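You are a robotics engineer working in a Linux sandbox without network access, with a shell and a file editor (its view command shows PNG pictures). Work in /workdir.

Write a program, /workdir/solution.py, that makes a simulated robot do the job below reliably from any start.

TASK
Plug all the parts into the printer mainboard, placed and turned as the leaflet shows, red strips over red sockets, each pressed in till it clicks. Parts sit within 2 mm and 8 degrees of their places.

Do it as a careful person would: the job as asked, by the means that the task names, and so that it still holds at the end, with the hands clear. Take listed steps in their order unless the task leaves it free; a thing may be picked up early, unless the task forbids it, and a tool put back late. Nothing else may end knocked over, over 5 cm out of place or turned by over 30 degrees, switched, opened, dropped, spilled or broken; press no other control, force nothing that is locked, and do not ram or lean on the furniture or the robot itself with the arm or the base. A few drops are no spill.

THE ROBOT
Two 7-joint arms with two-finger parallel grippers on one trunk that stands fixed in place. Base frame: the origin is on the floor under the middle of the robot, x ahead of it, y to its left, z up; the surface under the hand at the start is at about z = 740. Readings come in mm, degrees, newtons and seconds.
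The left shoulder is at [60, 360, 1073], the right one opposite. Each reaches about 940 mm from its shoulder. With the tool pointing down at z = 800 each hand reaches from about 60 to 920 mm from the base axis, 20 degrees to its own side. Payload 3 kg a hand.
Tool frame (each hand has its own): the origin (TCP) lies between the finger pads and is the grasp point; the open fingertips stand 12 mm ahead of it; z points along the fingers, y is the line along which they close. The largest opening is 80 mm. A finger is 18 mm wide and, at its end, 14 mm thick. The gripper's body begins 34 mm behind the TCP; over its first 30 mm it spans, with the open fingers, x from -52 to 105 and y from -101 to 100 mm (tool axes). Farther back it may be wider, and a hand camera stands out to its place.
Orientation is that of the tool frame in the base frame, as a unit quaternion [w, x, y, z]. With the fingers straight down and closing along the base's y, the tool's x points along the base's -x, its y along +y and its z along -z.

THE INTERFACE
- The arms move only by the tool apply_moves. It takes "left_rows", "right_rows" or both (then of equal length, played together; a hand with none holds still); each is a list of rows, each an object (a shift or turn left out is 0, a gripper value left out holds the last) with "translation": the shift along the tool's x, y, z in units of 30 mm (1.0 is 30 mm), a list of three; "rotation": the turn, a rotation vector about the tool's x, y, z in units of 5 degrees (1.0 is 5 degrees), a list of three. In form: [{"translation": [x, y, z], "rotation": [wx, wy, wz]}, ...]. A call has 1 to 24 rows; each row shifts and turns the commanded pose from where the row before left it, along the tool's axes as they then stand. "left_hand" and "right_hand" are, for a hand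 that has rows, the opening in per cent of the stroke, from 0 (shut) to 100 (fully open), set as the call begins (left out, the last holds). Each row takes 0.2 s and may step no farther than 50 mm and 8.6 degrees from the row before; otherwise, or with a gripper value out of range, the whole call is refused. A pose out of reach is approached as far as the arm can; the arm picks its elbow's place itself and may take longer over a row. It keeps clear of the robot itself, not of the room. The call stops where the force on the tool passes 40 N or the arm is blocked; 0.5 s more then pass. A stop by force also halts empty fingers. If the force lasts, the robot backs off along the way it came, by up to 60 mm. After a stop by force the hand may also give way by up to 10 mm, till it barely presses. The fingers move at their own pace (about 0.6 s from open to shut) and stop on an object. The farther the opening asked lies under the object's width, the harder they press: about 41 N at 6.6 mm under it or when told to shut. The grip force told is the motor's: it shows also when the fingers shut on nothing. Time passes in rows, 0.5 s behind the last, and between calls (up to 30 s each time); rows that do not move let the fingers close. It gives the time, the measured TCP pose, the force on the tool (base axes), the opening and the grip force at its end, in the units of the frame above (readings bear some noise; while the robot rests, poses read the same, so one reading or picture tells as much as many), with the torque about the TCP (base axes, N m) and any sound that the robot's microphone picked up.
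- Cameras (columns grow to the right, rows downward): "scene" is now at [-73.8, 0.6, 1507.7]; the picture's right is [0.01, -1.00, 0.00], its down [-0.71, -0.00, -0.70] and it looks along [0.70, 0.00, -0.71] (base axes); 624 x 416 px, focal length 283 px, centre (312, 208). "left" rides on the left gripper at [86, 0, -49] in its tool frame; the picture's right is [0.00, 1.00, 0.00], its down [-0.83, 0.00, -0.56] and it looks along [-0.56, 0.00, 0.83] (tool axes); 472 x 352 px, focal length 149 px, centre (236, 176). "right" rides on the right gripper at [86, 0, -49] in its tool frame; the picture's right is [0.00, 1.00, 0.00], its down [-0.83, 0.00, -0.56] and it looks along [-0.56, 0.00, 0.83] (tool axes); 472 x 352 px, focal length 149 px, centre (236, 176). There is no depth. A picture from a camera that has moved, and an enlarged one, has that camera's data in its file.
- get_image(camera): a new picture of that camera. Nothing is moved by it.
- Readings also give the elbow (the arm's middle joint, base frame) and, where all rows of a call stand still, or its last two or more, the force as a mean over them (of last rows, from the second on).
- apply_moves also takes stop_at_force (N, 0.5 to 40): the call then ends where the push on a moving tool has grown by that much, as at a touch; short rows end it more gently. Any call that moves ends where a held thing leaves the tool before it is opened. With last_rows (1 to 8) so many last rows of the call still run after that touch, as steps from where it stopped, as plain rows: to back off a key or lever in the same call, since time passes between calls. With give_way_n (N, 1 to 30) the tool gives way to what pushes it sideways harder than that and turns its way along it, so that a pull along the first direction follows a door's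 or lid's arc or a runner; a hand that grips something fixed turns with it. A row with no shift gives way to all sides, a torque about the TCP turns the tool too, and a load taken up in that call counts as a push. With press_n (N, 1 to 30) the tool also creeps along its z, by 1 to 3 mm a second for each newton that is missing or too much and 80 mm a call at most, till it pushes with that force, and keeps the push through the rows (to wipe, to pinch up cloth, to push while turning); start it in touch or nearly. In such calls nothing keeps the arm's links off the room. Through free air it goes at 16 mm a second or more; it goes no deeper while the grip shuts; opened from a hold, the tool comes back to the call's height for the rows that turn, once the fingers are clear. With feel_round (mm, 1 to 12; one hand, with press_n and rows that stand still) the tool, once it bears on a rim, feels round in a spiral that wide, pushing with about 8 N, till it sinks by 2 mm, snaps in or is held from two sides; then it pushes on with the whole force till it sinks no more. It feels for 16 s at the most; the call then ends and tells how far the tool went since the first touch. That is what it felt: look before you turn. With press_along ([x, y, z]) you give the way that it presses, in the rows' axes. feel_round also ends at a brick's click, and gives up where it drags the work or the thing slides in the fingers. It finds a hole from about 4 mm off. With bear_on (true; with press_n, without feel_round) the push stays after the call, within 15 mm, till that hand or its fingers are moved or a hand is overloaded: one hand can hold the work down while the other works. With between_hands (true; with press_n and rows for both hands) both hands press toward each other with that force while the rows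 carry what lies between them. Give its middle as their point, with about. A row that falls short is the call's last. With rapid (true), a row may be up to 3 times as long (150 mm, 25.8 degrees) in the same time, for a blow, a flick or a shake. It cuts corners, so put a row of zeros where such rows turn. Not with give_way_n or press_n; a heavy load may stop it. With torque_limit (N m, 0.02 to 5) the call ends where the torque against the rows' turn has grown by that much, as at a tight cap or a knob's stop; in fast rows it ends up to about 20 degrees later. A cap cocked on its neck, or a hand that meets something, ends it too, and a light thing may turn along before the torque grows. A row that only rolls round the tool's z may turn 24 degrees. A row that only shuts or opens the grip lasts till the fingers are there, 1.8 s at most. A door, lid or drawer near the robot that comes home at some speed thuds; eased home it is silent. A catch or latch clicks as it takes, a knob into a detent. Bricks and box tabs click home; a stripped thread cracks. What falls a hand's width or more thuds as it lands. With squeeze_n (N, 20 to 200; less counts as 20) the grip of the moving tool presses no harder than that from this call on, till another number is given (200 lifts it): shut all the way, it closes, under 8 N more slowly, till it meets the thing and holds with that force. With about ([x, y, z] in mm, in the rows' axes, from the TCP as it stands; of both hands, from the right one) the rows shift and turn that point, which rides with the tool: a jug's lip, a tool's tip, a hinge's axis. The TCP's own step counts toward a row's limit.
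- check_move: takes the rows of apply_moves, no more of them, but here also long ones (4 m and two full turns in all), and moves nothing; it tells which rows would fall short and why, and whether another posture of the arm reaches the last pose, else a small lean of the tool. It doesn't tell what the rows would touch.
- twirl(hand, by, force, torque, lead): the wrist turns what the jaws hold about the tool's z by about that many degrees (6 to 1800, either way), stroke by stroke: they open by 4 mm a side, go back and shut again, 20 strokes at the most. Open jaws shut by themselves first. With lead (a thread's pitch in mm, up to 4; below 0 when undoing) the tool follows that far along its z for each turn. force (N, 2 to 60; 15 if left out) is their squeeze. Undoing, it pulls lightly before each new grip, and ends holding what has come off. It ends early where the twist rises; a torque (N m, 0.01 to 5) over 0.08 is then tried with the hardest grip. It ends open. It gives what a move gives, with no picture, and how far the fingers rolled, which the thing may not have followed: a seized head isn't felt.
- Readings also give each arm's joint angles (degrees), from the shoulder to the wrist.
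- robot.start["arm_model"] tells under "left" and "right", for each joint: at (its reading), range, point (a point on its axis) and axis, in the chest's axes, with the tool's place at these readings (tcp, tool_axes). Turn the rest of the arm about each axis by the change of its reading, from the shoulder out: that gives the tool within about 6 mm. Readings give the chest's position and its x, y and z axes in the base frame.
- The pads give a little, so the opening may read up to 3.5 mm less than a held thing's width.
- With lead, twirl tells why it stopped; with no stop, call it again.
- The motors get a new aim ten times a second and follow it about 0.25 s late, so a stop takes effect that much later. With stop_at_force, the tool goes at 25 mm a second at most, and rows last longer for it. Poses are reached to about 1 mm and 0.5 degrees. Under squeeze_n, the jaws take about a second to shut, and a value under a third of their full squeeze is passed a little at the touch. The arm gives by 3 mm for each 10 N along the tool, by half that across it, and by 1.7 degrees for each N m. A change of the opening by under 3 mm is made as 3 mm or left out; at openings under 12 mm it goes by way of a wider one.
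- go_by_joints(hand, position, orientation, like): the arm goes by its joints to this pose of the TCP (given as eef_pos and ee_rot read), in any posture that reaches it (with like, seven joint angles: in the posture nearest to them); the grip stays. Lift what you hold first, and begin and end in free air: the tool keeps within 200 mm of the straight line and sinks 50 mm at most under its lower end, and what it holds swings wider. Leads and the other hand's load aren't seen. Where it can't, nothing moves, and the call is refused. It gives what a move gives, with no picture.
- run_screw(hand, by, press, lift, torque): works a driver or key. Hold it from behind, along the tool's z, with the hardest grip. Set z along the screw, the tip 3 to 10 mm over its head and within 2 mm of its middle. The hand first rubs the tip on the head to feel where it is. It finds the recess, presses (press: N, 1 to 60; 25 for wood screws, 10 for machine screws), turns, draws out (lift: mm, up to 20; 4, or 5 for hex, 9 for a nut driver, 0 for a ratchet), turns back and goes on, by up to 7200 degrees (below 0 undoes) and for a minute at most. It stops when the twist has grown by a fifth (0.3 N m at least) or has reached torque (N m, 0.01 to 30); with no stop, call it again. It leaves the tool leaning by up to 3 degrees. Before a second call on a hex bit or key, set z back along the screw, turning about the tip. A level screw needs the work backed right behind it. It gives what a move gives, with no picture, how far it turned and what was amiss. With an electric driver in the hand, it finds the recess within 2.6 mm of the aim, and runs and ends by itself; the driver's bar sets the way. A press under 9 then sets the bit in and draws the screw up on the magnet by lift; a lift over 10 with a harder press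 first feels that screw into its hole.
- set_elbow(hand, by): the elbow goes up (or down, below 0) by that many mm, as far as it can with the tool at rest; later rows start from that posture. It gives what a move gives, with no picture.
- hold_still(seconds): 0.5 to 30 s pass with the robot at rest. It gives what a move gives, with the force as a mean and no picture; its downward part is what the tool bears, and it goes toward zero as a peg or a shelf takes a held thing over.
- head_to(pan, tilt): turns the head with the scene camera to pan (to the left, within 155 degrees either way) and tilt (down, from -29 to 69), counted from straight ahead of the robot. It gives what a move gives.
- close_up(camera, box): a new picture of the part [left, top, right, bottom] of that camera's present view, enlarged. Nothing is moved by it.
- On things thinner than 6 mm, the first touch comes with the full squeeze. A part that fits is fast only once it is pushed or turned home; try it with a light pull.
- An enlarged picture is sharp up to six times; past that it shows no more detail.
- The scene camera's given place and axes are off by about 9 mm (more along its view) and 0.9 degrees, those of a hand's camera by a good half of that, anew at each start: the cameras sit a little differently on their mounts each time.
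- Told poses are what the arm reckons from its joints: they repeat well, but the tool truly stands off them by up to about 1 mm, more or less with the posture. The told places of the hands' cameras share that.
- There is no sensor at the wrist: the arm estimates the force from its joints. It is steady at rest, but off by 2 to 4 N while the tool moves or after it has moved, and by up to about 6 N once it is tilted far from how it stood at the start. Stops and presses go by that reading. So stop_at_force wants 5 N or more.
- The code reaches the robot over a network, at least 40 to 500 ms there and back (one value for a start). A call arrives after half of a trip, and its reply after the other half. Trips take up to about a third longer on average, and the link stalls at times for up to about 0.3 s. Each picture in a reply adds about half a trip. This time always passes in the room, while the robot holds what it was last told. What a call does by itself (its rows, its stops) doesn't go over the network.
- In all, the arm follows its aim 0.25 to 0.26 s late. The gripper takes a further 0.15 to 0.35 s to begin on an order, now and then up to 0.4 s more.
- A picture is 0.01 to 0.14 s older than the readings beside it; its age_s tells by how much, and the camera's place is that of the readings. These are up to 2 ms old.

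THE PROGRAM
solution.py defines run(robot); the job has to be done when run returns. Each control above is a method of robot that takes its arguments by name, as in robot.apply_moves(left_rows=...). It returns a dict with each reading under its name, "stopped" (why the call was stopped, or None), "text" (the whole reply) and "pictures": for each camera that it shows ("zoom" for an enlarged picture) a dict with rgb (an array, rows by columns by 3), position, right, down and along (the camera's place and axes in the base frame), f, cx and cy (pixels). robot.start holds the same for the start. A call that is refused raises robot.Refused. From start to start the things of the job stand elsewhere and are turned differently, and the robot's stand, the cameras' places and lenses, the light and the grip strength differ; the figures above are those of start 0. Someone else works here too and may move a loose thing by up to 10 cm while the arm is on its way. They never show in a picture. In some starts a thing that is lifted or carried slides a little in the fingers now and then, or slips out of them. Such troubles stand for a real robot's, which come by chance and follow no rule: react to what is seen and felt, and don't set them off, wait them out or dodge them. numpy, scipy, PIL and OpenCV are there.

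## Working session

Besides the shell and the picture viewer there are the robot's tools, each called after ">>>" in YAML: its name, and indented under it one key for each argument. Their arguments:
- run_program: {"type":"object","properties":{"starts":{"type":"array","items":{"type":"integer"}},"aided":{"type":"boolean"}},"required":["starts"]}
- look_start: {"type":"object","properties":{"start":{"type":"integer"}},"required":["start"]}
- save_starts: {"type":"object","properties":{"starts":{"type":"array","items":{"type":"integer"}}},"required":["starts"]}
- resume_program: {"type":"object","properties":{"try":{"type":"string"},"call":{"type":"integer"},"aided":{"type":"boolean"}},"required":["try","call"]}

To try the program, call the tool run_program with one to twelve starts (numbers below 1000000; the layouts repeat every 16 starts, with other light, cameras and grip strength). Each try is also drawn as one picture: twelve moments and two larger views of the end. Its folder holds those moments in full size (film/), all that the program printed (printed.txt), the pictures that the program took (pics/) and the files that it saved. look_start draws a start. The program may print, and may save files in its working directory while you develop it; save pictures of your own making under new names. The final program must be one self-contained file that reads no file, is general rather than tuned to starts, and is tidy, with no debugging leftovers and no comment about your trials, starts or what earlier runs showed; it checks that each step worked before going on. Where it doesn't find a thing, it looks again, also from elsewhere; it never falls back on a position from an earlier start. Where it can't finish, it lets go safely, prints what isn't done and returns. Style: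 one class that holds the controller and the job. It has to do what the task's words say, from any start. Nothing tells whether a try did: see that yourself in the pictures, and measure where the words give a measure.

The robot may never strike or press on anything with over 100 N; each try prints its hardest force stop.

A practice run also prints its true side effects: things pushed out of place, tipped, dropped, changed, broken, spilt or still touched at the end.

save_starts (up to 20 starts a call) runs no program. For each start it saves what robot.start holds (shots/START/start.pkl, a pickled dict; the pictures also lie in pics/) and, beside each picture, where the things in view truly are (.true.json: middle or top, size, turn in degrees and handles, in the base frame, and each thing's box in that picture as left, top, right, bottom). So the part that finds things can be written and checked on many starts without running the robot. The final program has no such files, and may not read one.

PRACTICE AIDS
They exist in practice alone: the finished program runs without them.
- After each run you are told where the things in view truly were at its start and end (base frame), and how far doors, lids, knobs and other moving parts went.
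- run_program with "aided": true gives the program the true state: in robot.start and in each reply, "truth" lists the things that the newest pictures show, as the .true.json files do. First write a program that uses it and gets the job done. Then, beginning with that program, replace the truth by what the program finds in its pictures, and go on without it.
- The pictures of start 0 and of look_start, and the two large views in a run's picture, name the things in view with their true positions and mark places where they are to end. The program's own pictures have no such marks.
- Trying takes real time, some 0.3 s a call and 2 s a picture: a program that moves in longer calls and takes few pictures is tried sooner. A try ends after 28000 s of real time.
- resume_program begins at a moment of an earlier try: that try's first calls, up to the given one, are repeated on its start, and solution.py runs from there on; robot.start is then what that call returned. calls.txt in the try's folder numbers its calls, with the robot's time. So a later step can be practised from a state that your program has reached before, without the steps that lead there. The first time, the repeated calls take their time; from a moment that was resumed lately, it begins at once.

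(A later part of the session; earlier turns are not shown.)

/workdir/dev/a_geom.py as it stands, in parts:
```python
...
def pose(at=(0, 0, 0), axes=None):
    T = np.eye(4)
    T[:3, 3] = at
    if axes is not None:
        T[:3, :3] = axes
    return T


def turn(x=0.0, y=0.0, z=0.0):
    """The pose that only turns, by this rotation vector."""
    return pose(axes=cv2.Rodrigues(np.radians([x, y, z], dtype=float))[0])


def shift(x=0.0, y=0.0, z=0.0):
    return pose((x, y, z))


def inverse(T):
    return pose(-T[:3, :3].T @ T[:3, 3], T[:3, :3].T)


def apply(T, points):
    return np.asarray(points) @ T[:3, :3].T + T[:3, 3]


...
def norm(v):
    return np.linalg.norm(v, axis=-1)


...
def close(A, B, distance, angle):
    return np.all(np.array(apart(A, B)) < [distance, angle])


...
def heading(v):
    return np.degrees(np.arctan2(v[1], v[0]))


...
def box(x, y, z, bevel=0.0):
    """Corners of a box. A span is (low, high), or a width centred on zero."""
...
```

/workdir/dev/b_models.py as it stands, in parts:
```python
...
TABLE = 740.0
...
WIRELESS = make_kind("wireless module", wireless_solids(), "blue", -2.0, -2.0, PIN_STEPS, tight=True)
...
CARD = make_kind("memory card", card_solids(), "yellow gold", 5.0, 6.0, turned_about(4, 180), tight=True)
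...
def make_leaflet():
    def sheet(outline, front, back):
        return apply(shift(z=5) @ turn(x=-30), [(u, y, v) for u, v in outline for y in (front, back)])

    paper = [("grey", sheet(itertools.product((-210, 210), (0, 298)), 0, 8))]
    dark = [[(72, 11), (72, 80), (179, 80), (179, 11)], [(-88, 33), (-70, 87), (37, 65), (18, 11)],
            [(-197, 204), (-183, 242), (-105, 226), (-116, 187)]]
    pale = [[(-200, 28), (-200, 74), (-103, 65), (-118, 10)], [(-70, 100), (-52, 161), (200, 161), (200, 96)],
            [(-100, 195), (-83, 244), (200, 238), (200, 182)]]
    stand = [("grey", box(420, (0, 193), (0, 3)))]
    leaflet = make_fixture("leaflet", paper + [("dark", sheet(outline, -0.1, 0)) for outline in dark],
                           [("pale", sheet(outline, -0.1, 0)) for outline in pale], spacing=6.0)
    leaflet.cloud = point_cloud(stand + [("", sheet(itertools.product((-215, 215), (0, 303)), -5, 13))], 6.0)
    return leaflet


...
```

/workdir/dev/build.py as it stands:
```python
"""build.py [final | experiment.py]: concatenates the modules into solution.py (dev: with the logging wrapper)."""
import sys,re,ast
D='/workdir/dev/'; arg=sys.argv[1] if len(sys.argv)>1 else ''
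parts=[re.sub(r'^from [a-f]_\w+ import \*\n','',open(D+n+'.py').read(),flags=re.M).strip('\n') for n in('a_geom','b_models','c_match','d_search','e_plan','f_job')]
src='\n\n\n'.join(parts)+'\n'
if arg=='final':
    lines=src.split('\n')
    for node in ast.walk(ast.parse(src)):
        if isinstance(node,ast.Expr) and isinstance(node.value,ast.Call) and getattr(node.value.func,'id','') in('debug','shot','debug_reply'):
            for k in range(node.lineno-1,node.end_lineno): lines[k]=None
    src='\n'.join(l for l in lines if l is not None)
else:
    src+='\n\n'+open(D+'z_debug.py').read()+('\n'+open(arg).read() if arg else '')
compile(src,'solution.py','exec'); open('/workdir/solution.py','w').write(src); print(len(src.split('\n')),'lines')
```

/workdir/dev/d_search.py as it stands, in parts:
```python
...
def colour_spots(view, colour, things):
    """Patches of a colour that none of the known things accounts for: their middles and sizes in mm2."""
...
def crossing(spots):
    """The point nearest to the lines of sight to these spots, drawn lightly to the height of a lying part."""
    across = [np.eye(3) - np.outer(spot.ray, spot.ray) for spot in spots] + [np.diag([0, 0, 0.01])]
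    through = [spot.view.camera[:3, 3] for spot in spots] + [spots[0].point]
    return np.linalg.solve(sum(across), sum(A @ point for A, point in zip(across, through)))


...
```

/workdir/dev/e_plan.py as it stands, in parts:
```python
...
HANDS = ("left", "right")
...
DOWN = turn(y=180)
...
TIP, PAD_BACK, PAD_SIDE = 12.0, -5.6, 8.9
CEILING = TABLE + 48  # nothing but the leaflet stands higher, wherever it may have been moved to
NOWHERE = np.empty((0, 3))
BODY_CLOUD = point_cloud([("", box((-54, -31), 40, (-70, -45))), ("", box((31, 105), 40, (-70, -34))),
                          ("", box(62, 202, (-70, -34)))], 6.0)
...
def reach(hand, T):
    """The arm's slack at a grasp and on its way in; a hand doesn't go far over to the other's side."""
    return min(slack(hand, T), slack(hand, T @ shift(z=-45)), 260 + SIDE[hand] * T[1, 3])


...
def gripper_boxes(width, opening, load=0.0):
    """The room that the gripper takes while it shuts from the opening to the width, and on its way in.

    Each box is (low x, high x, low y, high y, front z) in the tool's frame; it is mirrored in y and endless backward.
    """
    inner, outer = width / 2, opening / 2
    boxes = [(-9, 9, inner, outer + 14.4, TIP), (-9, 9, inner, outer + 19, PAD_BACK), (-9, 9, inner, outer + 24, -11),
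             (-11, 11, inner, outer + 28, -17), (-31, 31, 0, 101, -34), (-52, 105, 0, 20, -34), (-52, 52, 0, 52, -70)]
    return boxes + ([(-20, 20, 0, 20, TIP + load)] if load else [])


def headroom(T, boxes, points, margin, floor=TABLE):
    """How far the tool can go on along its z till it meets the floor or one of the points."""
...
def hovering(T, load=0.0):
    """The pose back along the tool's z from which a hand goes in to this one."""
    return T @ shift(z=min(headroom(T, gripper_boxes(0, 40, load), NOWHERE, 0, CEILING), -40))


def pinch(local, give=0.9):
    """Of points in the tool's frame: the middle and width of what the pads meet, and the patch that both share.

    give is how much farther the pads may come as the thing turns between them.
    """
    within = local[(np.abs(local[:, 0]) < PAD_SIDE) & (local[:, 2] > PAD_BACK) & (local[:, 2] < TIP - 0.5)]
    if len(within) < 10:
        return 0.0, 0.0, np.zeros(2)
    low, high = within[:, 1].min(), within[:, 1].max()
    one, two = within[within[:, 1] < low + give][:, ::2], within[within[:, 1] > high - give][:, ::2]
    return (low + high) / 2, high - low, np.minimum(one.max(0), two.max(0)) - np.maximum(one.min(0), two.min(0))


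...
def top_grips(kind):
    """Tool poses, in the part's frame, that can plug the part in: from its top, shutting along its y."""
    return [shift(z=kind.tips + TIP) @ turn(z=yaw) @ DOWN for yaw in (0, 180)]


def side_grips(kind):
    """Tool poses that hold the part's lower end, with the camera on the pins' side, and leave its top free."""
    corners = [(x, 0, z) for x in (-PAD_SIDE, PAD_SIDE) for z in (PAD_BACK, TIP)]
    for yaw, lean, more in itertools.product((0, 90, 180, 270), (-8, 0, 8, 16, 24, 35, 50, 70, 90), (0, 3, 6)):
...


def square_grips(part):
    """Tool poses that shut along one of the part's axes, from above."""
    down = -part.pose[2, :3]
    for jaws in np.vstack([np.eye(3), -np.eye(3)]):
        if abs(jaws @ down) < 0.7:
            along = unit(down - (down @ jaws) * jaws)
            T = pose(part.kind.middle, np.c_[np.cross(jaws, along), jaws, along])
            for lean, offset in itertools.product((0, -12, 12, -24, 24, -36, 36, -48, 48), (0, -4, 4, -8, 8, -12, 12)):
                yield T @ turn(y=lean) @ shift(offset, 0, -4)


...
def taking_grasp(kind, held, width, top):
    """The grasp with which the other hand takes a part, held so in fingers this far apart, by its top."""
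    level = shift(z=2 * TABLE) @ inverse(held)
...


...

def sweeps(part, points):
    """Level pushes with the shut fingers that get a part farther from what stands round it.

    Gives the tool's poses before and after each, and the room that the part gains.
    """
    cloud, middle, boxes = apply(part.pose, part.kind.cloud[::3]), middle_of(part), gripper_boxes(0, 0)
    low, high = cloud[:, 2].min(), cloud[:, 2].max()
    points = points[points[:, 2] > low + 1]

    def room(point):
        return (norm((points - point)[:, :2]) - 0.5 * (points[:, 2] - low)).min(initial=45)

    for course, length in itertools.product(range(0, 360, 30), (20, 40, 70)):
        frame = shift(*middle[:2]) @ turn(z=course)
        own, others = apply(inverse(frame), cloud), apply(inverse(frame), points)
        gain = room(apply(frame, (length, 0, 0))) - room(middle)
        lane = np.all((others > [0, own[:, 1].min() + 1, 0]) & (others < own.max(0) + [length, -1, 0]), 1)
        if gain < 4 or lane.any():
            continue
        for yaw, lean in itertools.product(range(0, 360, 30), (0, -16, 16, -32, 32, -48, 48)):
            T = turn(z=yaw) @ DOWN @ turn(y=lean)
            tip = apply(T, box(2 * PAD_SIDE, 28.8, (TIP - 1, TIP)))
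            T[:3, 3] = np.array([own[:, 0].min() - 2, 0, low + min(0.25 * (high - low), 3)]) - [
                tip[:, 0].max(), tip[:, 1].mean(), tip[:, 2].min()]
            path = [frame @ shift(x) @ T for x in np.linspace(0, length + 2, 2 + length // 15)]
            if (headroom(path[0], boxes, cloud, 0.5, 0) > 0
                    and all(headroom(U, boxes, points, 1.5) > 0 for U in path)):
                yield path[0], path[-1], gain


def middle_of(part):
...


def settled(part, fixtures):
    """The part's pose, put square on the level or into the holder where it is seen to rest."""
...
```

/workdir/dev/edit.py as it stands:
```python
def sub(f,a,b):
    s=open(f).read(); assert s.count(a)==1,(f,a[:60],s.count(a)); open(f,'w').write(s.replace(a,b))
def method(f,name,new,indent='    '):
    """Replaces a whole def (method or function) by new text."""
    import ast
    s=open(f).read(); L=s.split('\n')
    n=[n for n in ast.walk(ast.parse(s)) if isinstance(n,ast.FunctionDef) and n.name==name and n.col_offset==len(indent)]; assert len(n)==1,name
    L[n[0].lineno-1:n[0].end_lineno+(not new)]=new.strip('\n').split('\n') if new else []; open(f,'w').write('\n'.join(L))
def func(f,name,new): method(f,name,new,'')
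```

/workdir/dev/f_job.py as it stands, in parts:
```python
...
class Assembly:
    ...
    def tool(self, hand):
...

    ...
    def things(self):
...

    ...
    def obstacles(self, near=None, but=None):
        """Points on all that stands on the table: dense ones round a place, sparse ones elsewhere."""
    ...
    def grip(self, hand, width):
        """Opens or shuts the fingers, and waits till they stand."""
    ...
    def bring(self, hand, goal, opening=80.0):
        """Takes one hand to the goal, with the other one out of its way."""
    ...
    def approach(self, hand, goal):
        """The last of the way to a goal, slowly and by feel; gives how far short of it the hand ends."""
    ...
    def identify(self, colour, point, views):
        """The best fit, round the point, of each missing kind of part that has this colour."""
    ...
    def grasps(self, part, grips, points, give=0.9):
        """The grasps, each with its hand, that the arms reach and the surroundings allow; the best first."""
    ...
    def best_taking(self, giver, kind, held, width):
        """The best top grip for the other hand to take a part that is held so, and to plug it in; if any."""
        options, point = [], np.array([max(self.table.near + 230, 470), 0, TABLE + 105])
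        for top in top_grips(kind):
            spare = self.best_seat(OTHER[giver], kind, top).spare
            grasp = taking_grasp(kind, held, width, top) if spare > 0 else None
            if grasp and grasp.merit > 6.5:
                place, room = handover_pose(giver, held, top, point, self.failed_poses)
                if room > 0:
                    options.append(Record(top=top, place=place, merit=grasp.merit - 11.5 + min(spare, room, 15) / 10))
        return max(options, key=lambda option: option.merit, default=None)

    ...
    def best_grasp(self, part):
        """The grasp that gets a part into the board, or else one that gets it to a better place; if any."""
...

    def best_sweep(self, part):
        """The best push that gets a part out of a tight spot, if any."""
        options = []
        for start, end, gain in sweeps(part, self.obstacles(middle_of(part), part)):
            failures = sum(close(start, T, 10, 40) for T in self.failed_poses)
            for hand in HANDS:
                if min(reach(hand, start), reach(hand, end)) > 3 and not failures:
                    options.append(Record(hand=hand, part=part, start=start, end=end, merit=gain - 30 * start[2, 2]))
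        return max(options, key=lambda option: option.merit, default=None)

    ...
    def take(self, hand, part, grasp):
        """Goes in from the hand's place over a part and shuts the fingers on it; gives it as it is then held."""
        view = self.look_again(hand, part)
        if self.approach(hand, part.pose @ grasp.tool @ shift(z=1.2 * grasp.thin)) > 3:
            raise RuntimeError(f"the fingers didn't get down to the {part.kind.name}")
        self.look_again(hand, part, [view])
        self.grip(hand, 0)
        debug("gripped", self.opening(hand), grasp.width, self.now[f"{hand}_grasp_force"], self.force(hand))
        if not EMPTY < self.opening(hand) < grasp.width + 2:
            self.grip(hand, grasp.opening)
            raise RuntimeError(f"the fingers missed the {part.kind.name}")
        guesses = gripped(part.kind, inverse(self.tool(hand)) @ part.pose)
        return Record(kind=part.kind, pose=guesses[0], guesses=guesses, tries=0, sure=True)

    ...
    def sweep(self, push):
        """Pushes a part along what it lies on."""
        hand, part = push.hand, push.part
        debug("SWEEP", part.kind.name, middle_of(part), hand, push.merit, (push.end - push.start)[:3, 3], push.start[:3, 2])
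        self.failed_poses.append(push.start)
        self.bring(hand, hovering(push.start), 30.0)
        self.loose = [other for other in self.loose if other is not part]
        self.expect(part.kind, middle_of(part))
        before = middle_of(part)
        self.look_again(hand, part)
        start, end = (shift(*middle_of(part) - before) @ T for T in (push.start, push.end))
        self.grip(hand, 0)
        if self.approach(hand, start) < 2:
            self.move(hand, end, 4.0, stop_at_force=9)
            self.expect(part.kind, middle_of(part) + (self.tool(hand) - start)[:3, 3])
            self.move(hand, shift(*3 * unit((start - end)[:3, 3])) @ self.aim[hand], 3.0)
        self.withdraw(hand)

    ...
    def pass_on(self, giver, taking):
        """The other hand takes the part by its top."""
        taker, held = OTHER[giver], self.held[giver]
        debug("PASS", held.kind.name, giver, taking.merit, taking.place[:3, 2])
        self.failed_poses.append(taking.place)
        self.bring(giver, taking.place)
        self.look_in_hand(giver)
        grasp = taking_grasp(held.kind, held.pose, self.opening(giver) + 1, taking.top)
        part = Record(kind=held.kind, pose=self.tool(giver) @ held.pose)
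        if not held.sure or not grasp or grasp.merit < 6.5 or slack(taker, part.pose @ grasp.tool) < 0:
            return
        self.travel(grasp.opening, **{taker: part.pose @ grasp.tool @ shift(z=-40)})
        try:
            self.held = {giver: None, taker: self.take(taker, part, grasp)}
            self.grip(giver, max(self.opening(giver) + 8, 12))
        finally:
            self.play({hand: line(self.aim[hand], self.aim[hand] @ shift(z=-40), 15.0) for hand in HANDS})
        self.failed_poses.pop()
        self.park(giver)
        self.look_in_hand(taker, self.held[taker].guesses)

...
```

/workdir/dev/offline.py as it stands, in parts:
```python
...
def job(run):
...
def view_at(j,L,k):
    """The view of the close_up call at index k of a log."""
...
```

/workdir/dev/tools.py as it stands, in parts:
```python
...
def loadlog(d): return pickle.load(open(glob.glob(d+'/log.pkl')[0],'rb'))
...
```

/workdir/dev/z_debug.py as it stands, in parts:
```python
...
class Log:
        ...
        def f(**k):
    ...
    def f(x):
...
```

```bash
cd /workdir/dev && cat > t_rec.py <<'E'
from tools import *
from offline import *
import time
def rec(j,L,ks,colour,point):
    V=[view_at(j,L,k-1) for k in ks]; spots=[]
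    for v in V:
        seen=colour_spots(v,colour,j.things()); print('  spots',[(s.point.round(),round(s.area)) for s in seen][:5])
        if seen: spots.append(max(seen,key=lambda s:s.area/(1+(norm(s.point-point)/12)**2))); point=crossing(spots)
    F=j.identify(colour,point,V); print(colour,point,[(f.kind.name,round(f.share,2),round(f.merit),middle_of(f),f.pose[:3,2]) for f in F]); return V,F
if __name__=='__main__':
    j=job('../runs/015_start48'); L=loadlog('../runs/015_start48'); j.loose=[]
    rec(j,L,(1026,1028),'gold',np.array([407,50,750.]))
    for k in range(1028,1046):
        if L[k][0]=='close_up': print(k,[(s.point.round(),round(s.area)) for s in colour_spots(view_at(j,L,k),'gold',j.things())][:6])
    j=job('../runs/012_start47'); L=loadlog('../runs/012_start47'); j.loose=[]; j.seated={s:w for s,w in j.seated.items() if s<8}
    for k in range(735,781):
        if L[k][0]=='close_up':
            s=colour_spots(view_at(j,L,k),'green',j.things())
            if s: print(k+1,[(s.point.round(),round(s.area)) for s in s][:6])
    j=job('../runs/015_start51'); L=loadlog('../runs/015_start51'); j.loose=[]
    V,F=rec(j,L,(1246,1249),'red',np.array([828,301,745.])); part=F[0]; part.pose=settled(part,j.fixtures.values()); j.loose=[part]
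    t=time.time(); p=j.best_sweep(part); print(time.time()-t, p and (p.hand,p.merit,p.start[:3,3],p.start[:3,2],p.end[:3,3]))
    if p:
        part.pose=shift(*(p.end-p.start)[:3,3])@part.pose; g=j.best_grasp(part); print(g and g.merit)
E
python3 t_rec.py 2>&1 | cut -c1-220 | head -50
```

```text
  spots [(array([409.,  48., 750.]), 72)]
  spots [(array([414.,  50., 750.]), 75)]
gold [413.24  45.35 742.3 ] [('memory card', np.float64(0.88), 420, array([414.8 ,  32.88, 741.26]), array([-0.01, -1.  , -0.  ]))]
1030 []
1032 [(array([ 895., -551.,  750.]), 180)]
1034 []
1036 [(array([414.,  47., 750.]), 100)]
1039 [(array([412.,  54., 750.]), 162), (array([649.,  92., 750.]), 68), (array([549.,  75., 750.]), 35), (array([296., 186., 750.]), 21), (array([702.,  -5., 750.]), 41), (array([569.,  48., 750.]), 28)]
1041 [(array([660.,  10., 750.]), 37), (array([631.,  99., 750.]), 20)]
1043 []
1045 []
736 [(array([593., 118., 750.]), 257), (array([627., 126., 750.]), 21)]
739 [(array([581., -54., 750.]), 227), (array([596.,  97., 750.]), 111), (array([520., -40., 750.]), 105)]
741 [(array([583., -45., 750.]), 57), (array([519., -31., 750.]), 33)]
743 [(array([595.,  65., 750.]), 131)]
749 [(array([596.,  93., 750.]), 93)]
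751 [(array([581.,  86., 750.]), 159)]
758 [(array([585., 107., 750.]), 230)]
760 [(array([547.,  90., 750.]), 72)]
765 [(array([584.,  75., 750.]), 153)]
779 [(array([609.,  82., 750.]), 93), (array([594.,  92., 750.]), 35)]
781 [(array([589.,  75., 750.]), 161)]
  spots [(array([819., 302., 750.]), 177)]
  spots [(array([819., 311., 750.]), 147)]
red [827.96 301.31 741.51] [('red fuse', np.float64(0.55), 97, array([830.58, 302.03, 741.6 ]), array([-0.97, -0.23,  0.05]))]
0.25434327125549316 None
```

```bash
cd /workdir/dev && grep -E "PICK memory|gripped|PASS mem" ../runs/013_start44/debug.txt | cut -c1-170 | tail -8; cat > t_sw.py <<'E'
from t_rec import *
j=job('../runs/015_start51'); L=loadlog('../runs/015_start51'); j.loose=[]
V,F=rec(j,L,(1246,1249),'red',np.array([828,301,745.])); part=F[0]; part.pose=settled(part,j.fixtures.values()); j.loose=[part]
Lf=j.fixtures['leaflet'].pose; print('in leaflet',apply(inverse(Lf),middle_of(part)),heading(Lf[:,0]))
S=list(sweeps(part,j.obstacles(middle_of(part),part))); print(len(S))
for s,e,g in sorted(S,key=lambda x:-reach('left',x[0]))[:5]: print(s[:3,3],s[:3,2],(e-s)[:3,3],round(g),reach('left',s))
j=job('../runs/015_start53'); j.seated={}
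for kind,rest in ((WIRELESS,WIRELESS.rests[2]),(WIRELESS,WIRELESS.rests[0]),(CARD,CARD.rests[0])):
    part=Record(kind=kind,pose=shift(540,60,TABLE)@turn(z=10)@rest); j.loose=[part]; pts=j.obstacles(middle_of(part),part)
    G=j.grasps(part,side_grips(kind),pts); print(kind.name,len(G),[(round(g.merit,1),g.tool[:3,3].round(),g.tool[:3,2].round(1),round(g.width)) for g in G[:3]])
    for g in G[:3]: print('   ',[ (lambda t:t and round(t.merit,1))(taking_grasp(kind,inverse(g.tool),g.width,top)) for top in top_grips(kind)], j.best_taking(g.hand,kind,inverse(g.tool),g.width) is not None)
    g=j.best_grasp(part); print('  best',g and (g.merit,g.tool[:3,3],g.tool[:3,2],g.width,j.best_taking(g.hand,kind,inverse(g.tool),g.width) is not None))
E
python3 t_sw.py 2>&1 | cut -c1-250 | head -40
```

```text
[323 554] PASS memory card right 0.00 [-0.    0.66 -0.75]
[354 603] PASS memory card right 0.00 [-0.48  0.67 -0.57]
[383 650] PASS memory card right 0.00 [ 0.11  0.7  -0.7 ]
[423 717] PICK memory card [396.34 -47.62 741.1 ] right 5.76 32.05 [ -0.   -14.    -5.62] [0.   0.91 0.41] [-0.35  0.2  -0.91]
[433 733] gripped 22.90 24.05 28.00 [ 2.4 -0.9  1.1]
[436 737] PASS memory card right 0.00 [ 0.18  0.84 -0.51]
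[448 753] gripped 1.30 2.15 28.00 [ 0.  -1.5 -0.8]
[547 914] gripped 13.30 14.00 28.00 [-0.6 -1.6 -1.2]
  spots [(array([819., 302., 750.]), 177)]
  spots [(array([819., 311., 750.]), 147)]
red [827.96 301.31 741.51] [('red fuse', np.float64(0.55), 97, array([830.58, 302.03, 741.6 ]), array([-0.97, -0.23,  0.05]))]
in leaflet [-229.18   52.36    1.22] -93.4111127442206
0
wireless module 30 [(np.float64(11.2), array([  0.,   0., -11.]), array([0., 0., 1.]), 25), (np.float64(10.8), array([  0.,   0., -11.]), array([0., 0., 1.]), 25), (np.float64(10.7), array([ -0.,  -1., -13.]), array([0. , 0.3, 0.9]), 25)]
    [np.float64(6.2), np.float64(6.2)] False
    [np.float64(6.2), np.float64(6.2)] False
    [np.float64(6.2), np.float64(6.2)] False
  best (4, array([ 0.  , -2.49, -6.95]), array([ 0.  , -0.21,  0.98]), np.float64(26.0), False)
wireless module 0 []
  best (4, array([0.  , 2.95, 3.28]), array([ 0.  , -0.74, -0.68]), np.float64(26.0), False)
memory card 0 []
  best None
```

```bash
cd /workdir/dev && python3 - <<'E'
from edit import *
sub('e_plan.py',"(local[:, 2] < TIP - 0.5)]","(local[:, 2] < TIP)]")
sub('e_plan.py',"(-31, 31, 0, 101, -34), (-52, 105, 0, 20, -34), (-52, 52, 0, 52, -70)]","(-31, 31, 0, 101, -34), (0, 105, 0, 20, -34), (-53, 0, 0, 20, -44),\n             (-52, 52, 0, 52, -70)]")
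sub('e_plan.py',"(0, -12, 12, -24, 24, -36, 36, -48, 48), (0, -4, 4, -8, 8, -12, 12))","(0, -12, 12, -24, 24, -36, 36, -44, 44, -52, 52), (0, -4, 4, -8, 8, -12, 12))")
sub('b_models.py',"sheet(itertools.product((-215, 215), (0, 303)), -5, 13))], 6.0)","sheet(itertools.product((-212, 212), (0, 301)), -2, 10))], 6.0)")
sub('f_job.py',"if grasp and grasp.merit > 6.5:","if grasp and grasp.merit > 6:")
sub('f_job.py',"grasp.merit < 6.5 or slack","grasp.merit < 5.8 or slack")
E
cat > t_sw.py <<'E'
from t_rec import *
j=job('../runs/015_start51'); L=loadlog('../runs/015_start51'); j.loose=[]
V,F=rec(j,L,(1246,1249),'red',np.array([828,301,745.])); part=F[0]; part.pose=settled(part,j.fixtures.values()); j.loose=[part]
P2=part.pose; P1=shift(817.2,311.7,742.38)@turn(z=-15)@shift(*-middle_of(part))@P2
for part.pose in (P1,P2):
    g=j.best_grasp(part); print('grasp',g and (g.merit,g.tool[:3,1].round(2),(part.pose@g.tool)[:3,2]))
    S=list(sweeps(part,j.obstacles(middle_of(part),part))); print(len(S))
    for s,e,g in sorted(S,key=lambda x:-reach('left',x[0]))[:4]: print(s[:3,3],s[:3,2],(e-s)[:3,3],round(g),reach('left',s))
E
python3 t_sw.py 2>&1 | cut -c1-250 | head -40; python3 t_plan.py 2>&1 | sed -n '3p;7p'
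```

```text
  spots [(array([819., 302., 750.]), 177)]
  spots [(array([819., 311., 750.]), 147)]
red [827.96 301.31 741.51] [('red fuse', np.float64(0.55), 97, array([830.58, 302.03, 741.6 ]), array([-0.97, -0.23,  0.05]))]
grasp (np.float64(-0.17221197420095447), array([ 0.72, -0.03,  0.69]), array([ 0.53, -0.53, -0.67]))
2
[841.14 325.52 756.03] [-0.64 -0.37 -0.67] [-19.05 -11.     0.  ] 9 -172.96716309302474
[847.79 324.43 756.03] [-0.74 -0.   -0.67] [-19.05 -11.     0.  ] 9 -208.53445248170817
grasp None
0
wireless [0.  0.7 0.7] - - - - | wireless [0. 0. 1.] 12.2 11.2 12.2 12.2 | wireless [-0.  0. -1.] 7.7 7.7 7.7 7.7 | 
memory c [0. 1. 0.] 7.8 7.8 7.4 7.8 | memory c [-0. -1.  0.] 7.5 7.8 7.8 7.8 | 
```

```bash
cd /workdir/dev && python3 - <<'E'
from edit import *
func('e_plan.py','sweeps','''
def sweeps(part, points):
    """Level pushes with a finger that get a part farther from what stands round it.

    Each has the hand's opening, the tool's poses before and after, and the room that the part gains.
    """
    cloud, middle = apply(part.pose, part.kind.cloud[::3]), middle_of(part)
    low, high = cloud[:, 2].min(), cloud[:, 2].max()
    points = points[points[:, 2] > low + 1]

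    def room(point):
        return (norm((points - point)[:, :2]) - 0.5 * (points[:, 2] - low)).min(initial=45)

    for course, length in itertools.product(range(0, 360, 30), (20, 40, 70)):
        frame = shift(*middle[:2]) @ turn(z=course)
        own, others = apply(inverse(frame), cloud), apply(inverse(frame), points)
        gain = room(apply(frame, (length, 0, 0))) - room(middle)
        lane = np.all((others > [0, own[:, 1].min() + 1, 0]) & (others < own.max(0) + [length, -1, 0]), 1)
        if gain < 4 or lane.any():
            continue
        for opening, yaw, lean in itertools.product((14, 60), range(0, 360, 30), LEANS):
            T, boxes = turn(z=yaw) @ DOWN @ turn(y=lean), gripper_boxes(opening, opening)
            tip = apply(T, box(2 * PAD_SIDE, (opening / 2, opening / 2 + 14.4), (TIP - 1, TIP)))
            T[:3, 3] = (own[:, 0].min() - 2 - tip[:, 0].max(), -tip[tip[:, 2] < tip[:, 2].min() + 3, 1].mean(),
                        low + np.clip(0.25 * (high - low), 0.8, 3) - tip[:, 2].min())
            path = [frame @ shift(x) @ T for x in np.linspace(0, length + 2, 2 + length // 15)]
            if headroom(path[0], boxes, cloud, 0.5, 0) > 0 and all(headroom(U, boxes, points, 1.5) > 0 for U in path):
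                yield Record(opening=opening, start=path[0], end=path[-1], gain=gain)
''')
sub('e_plan.py',"(0, -12, 12, -24, 24, -36, 36, -44, 44, -52, 52), (0, -4, 4, -8, 8, -12, 12))","LEANS, (0, -4, 4, -8, 8, -12, 12))")
sub('e_plan.py',"NOWHERE = ","LEANS = (0, -12, 12, -24, 24, -36, 36, -44, 44, -52, 52)\nNOWHERE = ")
method('f_job.py','best_sweep','''
    def best_sweep(self, part):
        """The best push that gets a part out of a tight spot, if any."""
        options = [Record(**vars(push), hand=hand, part=part)
                   for push in sweeps(part, self.obstacles(middle_of(part), part)) for hand in HANDS
                   if min(reach(hand, push.start), reach(hand, push.end)) > 3
                   and not any(close(push.start, T, 10, 40) for T in self.failed_poses)]
        return max(options, key=lambda push: push.gain - 30 * push.start[2, 2], default=None)
''')
sub('f_job.py',"hand, push.merit, (push.end","hand, push.gain, push.opening, (push.end")
sub('f_job.py',"self.bring(hand, hovering(push.start), 30.0)","self.bring(hand, hovering(push.start), push.opening)")
sub('f_job.py',"        self.grip(hand, 0)\n        if self.approach(hand, start) < 2:","        if self.approach(hand, start) < 2:")
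E
cat > t_sw.py <<'E'
from t_rec import *
j=job('../runs/015_start51'); L=loadlog('../runs/015_start51'); j.loose=[]
V,F=rec(j,L,(1246,1249),'red',np.array([828,301,745.])); part=F[0]; part.pose=settled(part,j.fixtures.values()); j.loose=[part]
P2=part.pose; P1=shift(817.2,311.7,742.38)@turn(z=-15)@shift(*-middle_of(part))@P2
for part.pose in (P1,P2):
    t=time.time(); p=j.best_sweep(part); print(time.time()-t, p and (p.hand,p.gain,p.opening,p.start[:3,3],p.start[:3,2],p.start[:3,1],(p.end-p.start)[:3,3]))
    if p:
        part.pose=shift(*(p.end-p.start)[:3,3])@part.pose; g=j.best_grasp(part); print(g and g.merit)
E
python3 t_sw.py 2>&1 | cut -c1-250 | tail -4
```

```text
0.8481833934783936 ('left', np.float64(69.89254215142961), 60, array([844.98, 338.61, 755.78]), array([ 0.68, -0.39, -0.62]), array([-0.5 , -0.87,  0.  ]), array([-62.35,  36.  ,   0.  ]))
8.416585203930481
0.7566075325012207 ('left', np.float64(16.726222888429923), 60, array([880.35, 323.73, 755.79]), array([ 0.39, -0.68, -0.62]), array([-0.87, -0.5 ,  0.  ]), array([-22.,   0.,   0.]))
None
```

```bash
cd /workdir/dev && python3 - <<'E'
from edit import *
sub('e_plan.py','''    Each has the hand's opening, the tool's poses before and after, and the room that the part gains.
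''','''    Each has the hand's opening, the tool's poses before and after, and a merit: the room that the part gains,
    less something for a finger that leans, above all over the part.
''')
sub('e_plan.py',"yield Record(opening=opening, start=path[0], end=path[-1], gain=gain)","yield Record(opening=opening, start=path[0], end=path[-1], merit=gain - 30 * T[2, 2] + 25 * min(T[0, 2], 0))")
sub('f_job.py',"key=lambda push: push.gain - 30 * push.start[2, 2], default","key=lambda push: push.merit, default")
sub('f_job.py',"hand, push.gain, push.opening","hand, push.merit, push.opening")
E
python3 t_sw.py 2>&1 | cut -c1-250 | tail -4; cd .. && python3 dev/build.py
```

```text
  File "/workdir/dev/t_sw.py", line 6, in <module>
    t=time.time(); p=j.best_sweep(part); print(time.time()-t, p and (p.hand,p.gain,p.opening,p.start[:3,3],p.start[:3,2],p.start[:3,1],(p.end-p.start)[:3,3]))
                                                                            ^^^^^^
AttributeError: 'types.SimpleNamespace' object has no attribute 'gain'
1924 lines
```

>>> run_program:
  starts: [56,57,58,59,67,69,62,63]

```text
start 56: the program ran to its end; ended at 1543 s after 1275 calls; force stops 0; side effects: none; picture: runs/016_start56/film.png
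truly, at the start (base frame, mm): printer mainboard middle [642.0, -3.0, 752.0], turned -91.0 degrees; stepper driver middle [526.0, -344.0, 747.0], turned 151.0 degrees; stepper driver middle [713.0, -240.0, 757.0], turned 90.0 degrees; stepper driver middle [812.0, -314.0, 747.0], turned -119.0 degrees; stepper driver middle [611.0, -281.0, 752.0], turned -43.0 degrees; stepper driver middle [637.0, -240.0, 757.0], turned -90.0 degrees; wireless module middle [668.0, -414.0, 747.0], turned 56.0 degrees; heater relay middle [742.0, 300.0, 753.0], turned 161.0 degrees; memory card middle [635.0, 178.0, 760.0], turned -90.0 degrees; terminal block middle [574.0, 392.0, 746.0], turned 43.0 degrees; terminal block middle [827.0, 337.0, 746.0], turned -134.0 degrees; blade fuse middle [565.0, 283.0, 742.0], turned -90.0 degrees; blade fuse middle [677.0, 271.0, 756.0], turned -90.0 degrees; blade fuse middle [750.0, 53.0, 742.0], turned -56.0 degrees; fuse tray middle [675.0, 240.0, 748.0], turned -90.0 degrees; driver tray middle [675.0, -240.0, 746.0], turned -90.0 degrees
truly, at the end (base frame, mm): printer mainboard middle [643.0, -4.0, 752.0], turned -90.0 degrees; stepper driver middle [677.0, 9.0, 766.0], turned -90.0 degrees; stepper driver middle [677.0, -49.0, 766.0], turned -90.0 degrees; stepper driver middle [677.0, -78.0, 766.0], turned -90.0 degrees; stepper driver middle [678.0, 38.0, 766.0], turned -90.0 degrees; wireless module middle [617.0, -72.0, 761.0], turned -90.0 degrees; heater relay middle [637.0, -2.0, 765.0], turned -91.0 degrees; memory card middle [599.0, -34.0, 769.0], turned -91.0 degrees; terminal block middle [678.0, 71.0, 766.0], turned -91.0 degrees; terminal block middle [642.0, 71.0, 766.0], turned 89.0 degrees; blade fuse middle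 [604.0, 71.0, 764.0], turned 90.0 degrees; blade fuse middle [604.0, 37.0, 764.0], turned -91.0 degrees; blade fuse middle [603.0, 3.0, 764.0], turned -90.0 degrees; driver tray middle [675.0, -240.0, 746.0], turned -90.0 degrees; fuse tray middle [675.0, 238.0, 748.0], turned -90.0 degrees
All parts are plugged in.

start 57: the program ran to its end; ended at 1452 s after 1033 calls; force stops 0; side effects: none; picture: runs/016_start57/film.png
truly, at the start (base frame, mm): printer mainboard middle [596.0, -11.0, 752.0], turned -81.0 degrees; stepper driver middle [704.0, -398.0, 747.0], turned 163.0 degrees; stepper driver middle [662.0, -243.0, 757.0], turned 88.0 degrees; stepper driver middle [708.0, -56.0, 747.0], turned 128.0 degrees; stepper driver middle [424.0, 44.0, 747.0], turned -131.0 degrees; stepper driver middle [586.0, -240.0, 757.0], turned -92.0 degrees; wireless module middle [873.0, -265.0, 747.0], turned -83.0 degrees; heater relay middle [674.0, 275.0, 752.0], turned 63.0 degrees; memory card middle [585.0, 178.0, 760.0], turned -90.0 degrees; terminal block middle [411.0, 184.0, 746.0], turned -147.0 degrees; terminal block middle [777.0, 252.0, 746.0], turned 124.0 degrees; blade fuse middle [533.0, 391.0, 742.0], turned 144.0 degrees; blade fuse middle [627.0, 271.0, 756.0], turned -90.0 degrees; blade fuse middle [736.0, 144.0, 742.0], turned 33.0 degrees; driver tray middle [624.0, -242.0, 746.0], turned -92.0 degrees; fuse tray middle [625.0, 240.0, 748.0], turned -90.0 degrees
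truly, at the end (base frame, mm): printer mainboard middle [595.0, -12.0, 752.0], turned -82.0 degrees; stepper driver middle [631.0, -23.0, 766.0], turned -82.0 degrees; stepper driver middle [623.0, 34.0, 766.0], turned -82.0 degrees; stepper driver middle [635.0, -52.0, 766.0], turned -82.0 degrees; stepper driver middle [639.0, -81.0, 766.0], turned -81.0 degrees; stepper driver middle [627.0, 5.0, 766.0], turned -82.0 degrees; wireless module middle [579.0, -83.0, 761.0], turned -82.0 degrees; heater relay middle [589.0, -11.0, 765.0], turned 98.0 degrees; memory card middle [556.0, -48.0, 769.0], turned -82.0 degrees; terminal block middle [618.0, 67.0, 766.0], turned 97.0 degrees; terminal block middle [583.0, 62.0, 766.0], turned -82.0 degrees; blade fuse middle [545.0, 56.0, 764.0], turned -82.0 degrees; blade fuse middle [550.0, 22.0, 764.0], turned -83.0 degrees; blade fuse middle [555.0, -11.0, 764.0], turned -81.0 degrees; driver tray middle [625.0, -242.0, 746.0], turned -92.0 degrees; fuse tray middle [625.0, 240.0, 748.0], turned -90.0 degrees
All parts are plugged in.

start 58: the program ran to its end; ended at 1545 s after 1199 calls; force stops 0; side effects: none; picture: runs/016_start58/film.png
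truly, at the start (base frame, mm): printer mainboard middle [698.0, 42.0, 752.0], turned -94.0 degrees; stepper driver middle [583.0, -66.0, 747.0], turned -121.0 degrees; stepper driver middle [763.0, -190.0, 757.0], turned 90.0 degrees; stepper driver middle [727.0, -246.0, 751.0], turned -69.0 degrees; stepper driver middle [824.0, 118.0, 747.0], turned 170.0 degrees; stepper driver middle [687.0, -190.0, 757.0], turned -90.0 degrees; wireless module middle [804.0, -42.0, 747.0], turned -109.0 degrees; heater relay middle [778.0, 260.0, 752.0], turned -100.0 degrees; memory card middle [685.0, 228.0, 760.0], turned -90.0 degrees; terminal block middle [727.0, 463.0, 746.0], turned 4.0 degrees; terminal block middle [716.0, 362.0, 750.0], turned -83.0 degrees; blade fuse middle [530.0, 416.0, 742.0], turned 151.0 degrees; blade fuse middle [618.0, 411.0, 742.0], turned -143.0 degrees; driver tray middle [725.0, -190.0, 746.0], turned -90.0 degrees; fuse tray middle [725.0, 290.0, 748.0], turned -90.0 degrees
truly, at the end (base frame, mm): printer mainboard middle [698.0, 40.0, 752.0], turned -94.0 degrees; stepper driver middle [727.0, -36.0, 766.0], turned -93.0 degrees; stepper driver middle [729.0, -7.0, 766.0], turned -94.0 degrees; stepper driver middle [735.0, 79.0, 766.0], turned -94.0 degrees; stepper driver middle [733.0, 50.0, 766.0], turned -95.0 degrees; stepper driver middle [731.0, 22.0, 766.0], turned -94.0 degrees; wireless module middle [667.0, -26.0, 761.0], turned -94.0 degrees; heater relay middle [693.0, 42.0, 765.0], turned 86.0 degrees; memory card middle [652.0, 13.0, 768.0], turned -94.0 degrees; terminal block middle [702.0, 115.0, 766.0], turned 86.0 degrees; terminal block middle [738.0, 112.0, 766.0], turned 85.0 degrees; blade fuse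 middle [664.0, 118.0, 764.0], turned -94.0 degrees; blade fuse middle [659.0, 50.0, 764.0], turned -93.0 degrees; fuse tray middle [726.0, 289.0, 748.0], turned -90.0 degrees; driver tray middle [725.0, -190.0, 746.0], turned -90.0 degrees
All parts are plugged in.

start 59: the program ran to its end; ended at 1467 s after 1101 calls; force stops 0; side effects: none; picture: runs/016_start59/film.png
truly, at the start (base frame, mm): printer mainboard middle [696.0, 76.0, 752.0], turned -87.0 degrees; stepper driver middle [540.0, 18.0, 747.0], turned 172.0 degrees; stepper driver middle [763.0, -140.0, 757.0], turned 90.0 degrees; stepper driver middle [790.0, -60.0, 751.0], turned 1.0 degrees; stepper driver middle [523.0, -178.0, 747.0], turned -143.0 degrees; stepper driver middle [687.0, -140.0, 757.0], turned -90.0 degrees; wireless module middle [804.0, -264.0, 747.0], turned 149.0 degrees; heater relay middle [813.0, 59.0, 748.0], turned 73.0 degrees; memory card middle [685.0, 278.0, 760.0], turned -90.0 degrees; terminal block middle [597.0, 295.0, 746.0], turned 42.0 degrees; terminal block middle [564.0, 439.0, 746.0], turned -148.0 degrees; blade fuse middle [730.0, 223.0, 742.0], turned -25.0 degrees; blade fuse middle [821.0, 252.0, 742.0], turned 89.0 degrees; fuse tray middle [725.0, 340.0, 748.0], turned -90.0 degrees; driver tray middle [725.0, -140.0, 746.0], turned -90.0 degrees
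truly, at the end (base frame, mm): printer mainboard middle [695.0, 77.0, 752.0], turned -88.0 degrees; stepper driver middle [729.0, 91.0, 766.0], turned -88.0 degrees; stepper driver middle [731.0, 34.0, 766.0], turned -88.0 degrees; stepper driver middle [730.0, 63.0, 766.0], turned -88.0 degrees; stepper driver middle [732.0, 5.0, 766.0], turned -88.0 degrees; wireless module middle [672.0, 8.0, 761.0], turned -87.0 degrees; heater relay middle [689.0, 79.0, 765.0], turned 92.0 degrees; memory card middle [653.0, 45.0, 768.0], turned -88.0 degrees; terminal block middle [690.0, 152.0, 766.0], turned 92.0 degrees; terminal block middle [726.0, 153.0, 766.0], turned 92.0 degrees; blade fuse middle [652.0, 150.0, 764.0], turned 92.0 degrees; blade fuse middle [655.0, 83.0, 764.0], turned -87.0 degrees; fuse tray middle [725.0, 340.0, 748.0], turned -90.0 degrees
All parts are plugged in.

start 67: the program ran to its end; ended at 1503 s after 991 calls; force stops 0; side effects: none; picture: runs/016_start67/film.png
truly, at the start (base frame, mm): printer mainboard middle [614.0, 61.0, 752.0], turned -88.0 degrees; stepper driver middle [718.0, -49.0, 747.0], turned 25.0 degrees; stepper driver middle [663.0, -190.0, 757.0], turned 90.0 degrees; stepper driver middle [805.0, -173.0, 747.0], turned 116.0 degrees; stepper driver middle [480.0, -145.0, 747.0], turned -45.0 degrees; stepper driver middle [587.0, -190.0, 757.0], turned -90.0 degrees; wireless module middle [751.0, -285.0, 747.0], turned -5.0 degrees; heater relay middle [724.0, 397.0, 748.0], turned 173.0 degrees; memory card middle [576.0, 219.0, 760.0], turned -92.0 degrees; terminal block middle [471.0, 242.0, 746.0], turned 115.0 degrees; terminal block middle [429.0, 298.0, 746.0], turned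 -154.0 degrees; blade fuse middle [456.0, -73.0, 742.0], turned 122.0 degrees; fuse tray middle [618.0, 280.0, 748.0], turned -92.0 degrees; driver tray middle [625.0, -190.0, 746.0], turned -90.0 degrees; leaflet middle [861.0, 71.0, 873.0], turned -94.0 degrees
truly, at the end (base frame, mm): printer mainboard middle [613.0, 62.0, 752.0], turned -88.0 degrees; stepper driver middle [649.0, 19.0, 766.0], turned -88.0 degrees; stepper driver middle [647.0, 76.0, 766.0], turned -88.0 degrees; stepper driver middle [648.0, 48.0, 766.0], turned -88.0 degrees; stepper driver middle [646.0, 105.0, 766.0], turned -88.0 degrees; wireless module middle [590.0, -7.0, 761.0], turned -88.0 degrees; heater relay middle [607.0, 64.0, 765.0], turned 92.0 degrees; memory card middle [570.0, 31.0, 768.0], turned -88.0 degrees; terminal block middle [645.0, 138.0, 766.0], turned 92.0 degrees; terminal block middle [609.0, 137.0, 766.0], turned -88.0 degrees; blade fuse middle [571.0, 136.0, 764.0], turned 91.0 degrees; blade fuse middle [573.0, 68.0, 764.0], turned 92.0 degrees; fuse tray middle [626.0, 275.0, 748.0], turned -97.0 degrees; driver tray middle [625.0, -190.0, 746.0], turned -90.0 degrees
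All parts are plugged in.

start 69: the program ran to its end; ended at 1770 s after 1093 calls; force stops 0; side effects: none; picture: runs/016_start69/film.png
truly, at the start (base frame, mm): printer mainboard middle [716.0, 16.0, 752.0], turned -99.0 degrees; stepper driver middle [834.0, 3.0, 747.0], turned 111.0 degrees; stepper driver middle [813.0, -240.0, 757.0], turned 90.0 degrees; stepper driver middle [787.0, -374.0, 747.0], turned -65.0 degrees; stepper driver middle [725.0, -122.0, 747.0], turned 70.0 degrees; stepper driver middle [737.0, -240.0, 757.0], turned -90.0 degrees; wireless module middle [803.0, -280.0, 751.0], turned -4.0 degrees; heater relay middle [863.0, 229.0, 752.0], turned -2.0 degrees; memory card middle [735.0, 178.0, 760.0], turned -90.0 degrees; terminal block middle [644.0, 156.0, 746.0], turned 89.0 degrees; terminal block middle [908.0, 367.0, 746.0], turned -95.0 degrees; blade fuse middle [773.0, 181.0, 746.0], turned -94.0 degrees; driver tray middle [775.0, -240.0, 746.0], turned -90.0 degrees; fuse tray middle [775.0, 240.0, 748.0], turned -90.0 degrees
truly, at the end (base frame, mm): printer mainboard middle [716.0, 16.0, 752.0], turned -99.0 degrees; stepper driver middle [737.0, -63.0, 766.0], turned -98.0 degrees; stepper driver middle [747.0, -5.0, 766.0], turned -99.0 degrees; stepper driver middle [756.0, 52.0, 766.0], turned -100.0 degrees; stepper driver middle [751.0, 23.0, 766.0], turned -99.0 degrees; stepper driver middle [742.0, -34.0, 766.0], turned -99.0 degrees; wireless module middle [679.0, -47.0, 761.0], turned -99.0 degrees; heater relay middle [710.0, 19.0, 765.0], turned -99.0 degrees; memory card middle [667.0, -6.0, 769.0], turned -100.0 degrees; terminal block middle [762.0, 84.0, 766.0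], turned 80.0 degrees; terminal block middle [726.0, 90.0, 766.0], turned 81.0 degrees; blade fuse middle [678.0, 30.0, 764.0], turned 81.0 degrees; driver tray middle [775.0, -240.0, 746.0], turned -90.0 degrees; fuse tray middle [775.0, 240.0, 748.0], turned -90.0 degrees
All parts are plugged in.

start 62: the program ran to its end; ended at 1359 s after 961 calls; force stops 0; side effects: none; picture: runs/016_start62/film.png
truly, at the start (base frame, mm): printer mainboard middle [600.0, 50.0, 752.0], turned -90.0 degrees; stepper driver middle [729.0, 100.0, 747.0], turned -152.0 degrees; stepper driver middle [663.0, -190.0, 757.0], turned 90.0 degrees; stepper driver middle [583.0, -342.0, 747.0], turned 29.0 degrees; stepper driver middle [789.0, -188.0, 747.0], turned 98.0 degrees; stepper driver middle [587.0, -190.0, 757.0], turned -90.0 degrees; wireless module middle [475.0, -51.0, 747.0], turned 102.0 degrees; heater relay middle [462.0, 188.0, 748.0], turned -106.0 degrees; memory card middle [585.0, 228.0, 760.0], turned -90.0 degrees; terminal block middle [623.0, 245.0, 750.0], turned -54.0 degrees; terminal block middle [612.0, 174.0, 746.0], turned 86.0 degrees; blade fuse middle [643.0, 488.0, 742.0], turned 34.0 degrees; blade fuse middle [627.0, 321.0, 756.0], turned -90.0 degrees; blade fuse middle [810.0, 335.0, 742.0], turned 24.0 degrees; driver tray middle [625.0, -190.0, 746.0], turned -90.0 degrees; fuse tray middle [625.0, 290.0, 748.0], turned -90.0 degrees
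truly, at the end (base frame, mm): printer mainboard middle [600.0, 49.0, 752.0], turned -90.0 degrees; stepper driver middle [634.0, -25.0, 766.0], turned -90.0 degrees; stepper driver middle [634.0, 62.0, 766.0], turned -90.0 degrees; stepper driver middle [634.0, 33.0, 766.0], turned -91.0 degrees; stepper driver middle [634.0, 4.0, 766.0], turned -90.0 degrees; stepper driver middle [634.0, 91.0, 766.0], turned -90.0 degrees; wireless module middle [574.0, -19.0, 761.0], turned -90.0 degrees; heater relay middle [594.0, 51.0, 765.0], turned 90.0 degrees; memory card middle [556.0, 19.0, 768.0], turned -90.0 degrees; terminal block middle [634.0, 124.0, 766.0], turned 90.0 degrees; terminal block middle [598.0, 124.0, 766.0], turned 89.0 degrees; blade fuse middle [560.0, 124.0, 764.0], turned 90.0 degrees; blade fuse middle [560.0, 90.0, 764.0], turned -90.0 degrees; blade fuse middle [560.0, 56.0, 764.0], turned 90.0 degrees; fuse tray middle [625.0, 290.0, 748.0], turned -90.0 degrees; driver tray middle [625.0, -190.0, 746.0], turned -90.0 degrees
All parts are plugged in.

start 63: the program ran to its end; ended at 1374 s after 996 calls; force stops 0; side effects: none; picture: runs/016_start63/film.png
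truly, at the start (base frame, mm): printer mainboard middle [571.0, 33.0, 752.0], turned -90.0 degrees; stepper driver middle [763.0, -202.0, 747.0], turned -120.0 degrees; stepper driver middle [663.0, -190.0, 757.0], turned 90.0 degrees; stepper driver middle [706.0, -339.0, 747.0], turned 27.0 degrees; stepper driver middle [362.0, -28.0, 747.0], turned -113.0 degrees; stepper driver middle [587.0, -190.0, 757.0], turned -90.0 degrees; wireless module middle [507.0, -296.0, 747.0], turned 8.0 degrees; heater relay middle [539.0, 264.0, 752.0], turned -81.0 degrees; memory card middle [557.0, 199.0, 760.0], turned -94.0 degrees; terminal block middle [831.0, 339.0, 746.0], turned 87.0 degrees; terminal block middle [687.0, 440.0, 746.0], turned -106.0 degrees; blade fuse middle [683.0, 131.0, 742.0], turned 58.0 degrees; blade fuse middle [605.0, 289.0, 756.0], turned -94.0 degrees; blade fuse middle [543.0, 169.0, 751.0], turned -171.0 degrees; driver tray middle [625.0, -190.0, 746.0], turned -90.0 degrees; fuse tray middle [601.0, 258.0, 748.0], turned -94.0 degrees
truly, at the end (base frame, mm): printer mainboard middle [569.0, 33.0, 752.0], turned -90.0 degrees; stepper driver middle [603.0, -41.0, 766.0], turned -90.0 degrees; stepper driver middle [603.0, 46.0, 766.0], turned -90.0 degrees; stepper driver middle [603.0, 17.0, 766.0], turned -90.0 degrees; stepper driver middle [603.0, -12.0, 766.0], turned -90.0 degrees; stepper driver middle [603.0, 75.0, 766.0], turned -90.0 degrees; wireless module middle [543.0, -35.0, 761.0], turned -90.0 degrees; heater relay middle [564.0, 35.0, 765.0], turned 90.0 degrees; memory card middle [525.0, 3.0, 769.0], turned -90.0 degrees; terminal block middle [567.0, 108.0, 766.0], turned -90.0 degrees; terminal block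 middle [603.0, 108.0, 766.0], turned -90.0 degrees; blade fuse middle [529.0, 108.0, 764.0], turned 91.0 degrees; blade fuse middle [529.0, 74.0, 764.0], turned -90.0 degrees; blade fuse middle [529.0, 40.0, 764.0], turned -89.0 degrees; fuse tray middle [601.0, 258.0, 748.0], turned -94.0 degrees; driver tray middle [625.0, -190.0, 746.0], turned -90.0 degrees
All parts are plugged in.
```

```bash
cd /workdir && mkdir -p backup/016 && cp dev/[a-f]_*.py backup/016/ && cat > dev/odd.sh <<'E'
#!/bin/bash
# odd.sh RUNPREFIX: only the lines of the condensed log that aren't plain successes
for d in /workdir/runs/$1_start*; do echo "=== ${d##*start}"; python3 /workdir/dev/brief.py $d | cut -c1-170 | grep -v -E '^$|^[0-9]+/[0-9]+s [a-z]+ +\[[^]]*\] (left|right) [0-9. ]+((pass )?plug \(T [-0-9.]+\) OK\[[^]]*\]|put) *$' | head -${2:-14}; done
E
chmod +x dev/odd.sh; dev/odd.sh 016
```

```text
=== 56
402/523s wirel [ 667 -414 746] right 10.78 plug (F 6.57) OFFSET 
 482 !! wireless module an arm can't reach its goal plug 
 510 !! wireless module an arm can't reach its goal plug (F 9.66) OFFSET (F 6.78) OFFSET (F 6.64) OFFSET (F 9.58) OFFSET 
 698 !! wireless module an arm can't reach its goal put 
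=== 57
194/275s stepp [423 44 747] left 11.50 2 pass 
 212 !! stepper driver a move was stopped: stopped in row 11 (left hand): the held thing left the 
443/632s wirel [ 872 -264 746] right 2.13 5 plug put 
=== 58
201/261s stepp [582 -65 747] left 11.11 2 pass plug (F 6.10) OFFSET (F 6.70) OFFSET (T 1.34) OK[-0.54 -0.01 -0.08] 
382/465s stepp [822 117 747] left 5.02 28 pass plug 
 415 !! stepper driver a move was stopped: stopped in row 4 (right hand): the held thing left the 
612/792s heate [777 259 751] left 11.42 2 
 616 !! heater relay the heater relay isn't where it was 
=== 59
993/1322s memor [684 278 759] left 16.00 1 plug (T 1.06) 
 1041 !! memory card the memory card isn't where it was press (F -0.67) OK[ 0.43 0.61 -0. ]
=== 62
344/500s stepp [729 100 747] left 9.78 28 pass plug (F 6.97) OFFSET (F 7.09) OFFSET (T 0.10) OK[-0.34 -0. -0.05] 
=== 63
702/983s yello [682 130. 742] left 5.26 23 
 706 !! yellow fuse the yellow fuse isn't where it was 
=== 67
741/1111s blue [621 310 753] left 16.00 1 plug (T -0.31) OK[ 0.16 -0.02 0.07] sweep 
900/1375s memor [575 219 760] left 16.00 1 plug (T -0.22) OK[ 0.07 -4.8 0.01] press (F -0.87) OK[0.33 0.03 0. ]
=== 69
```

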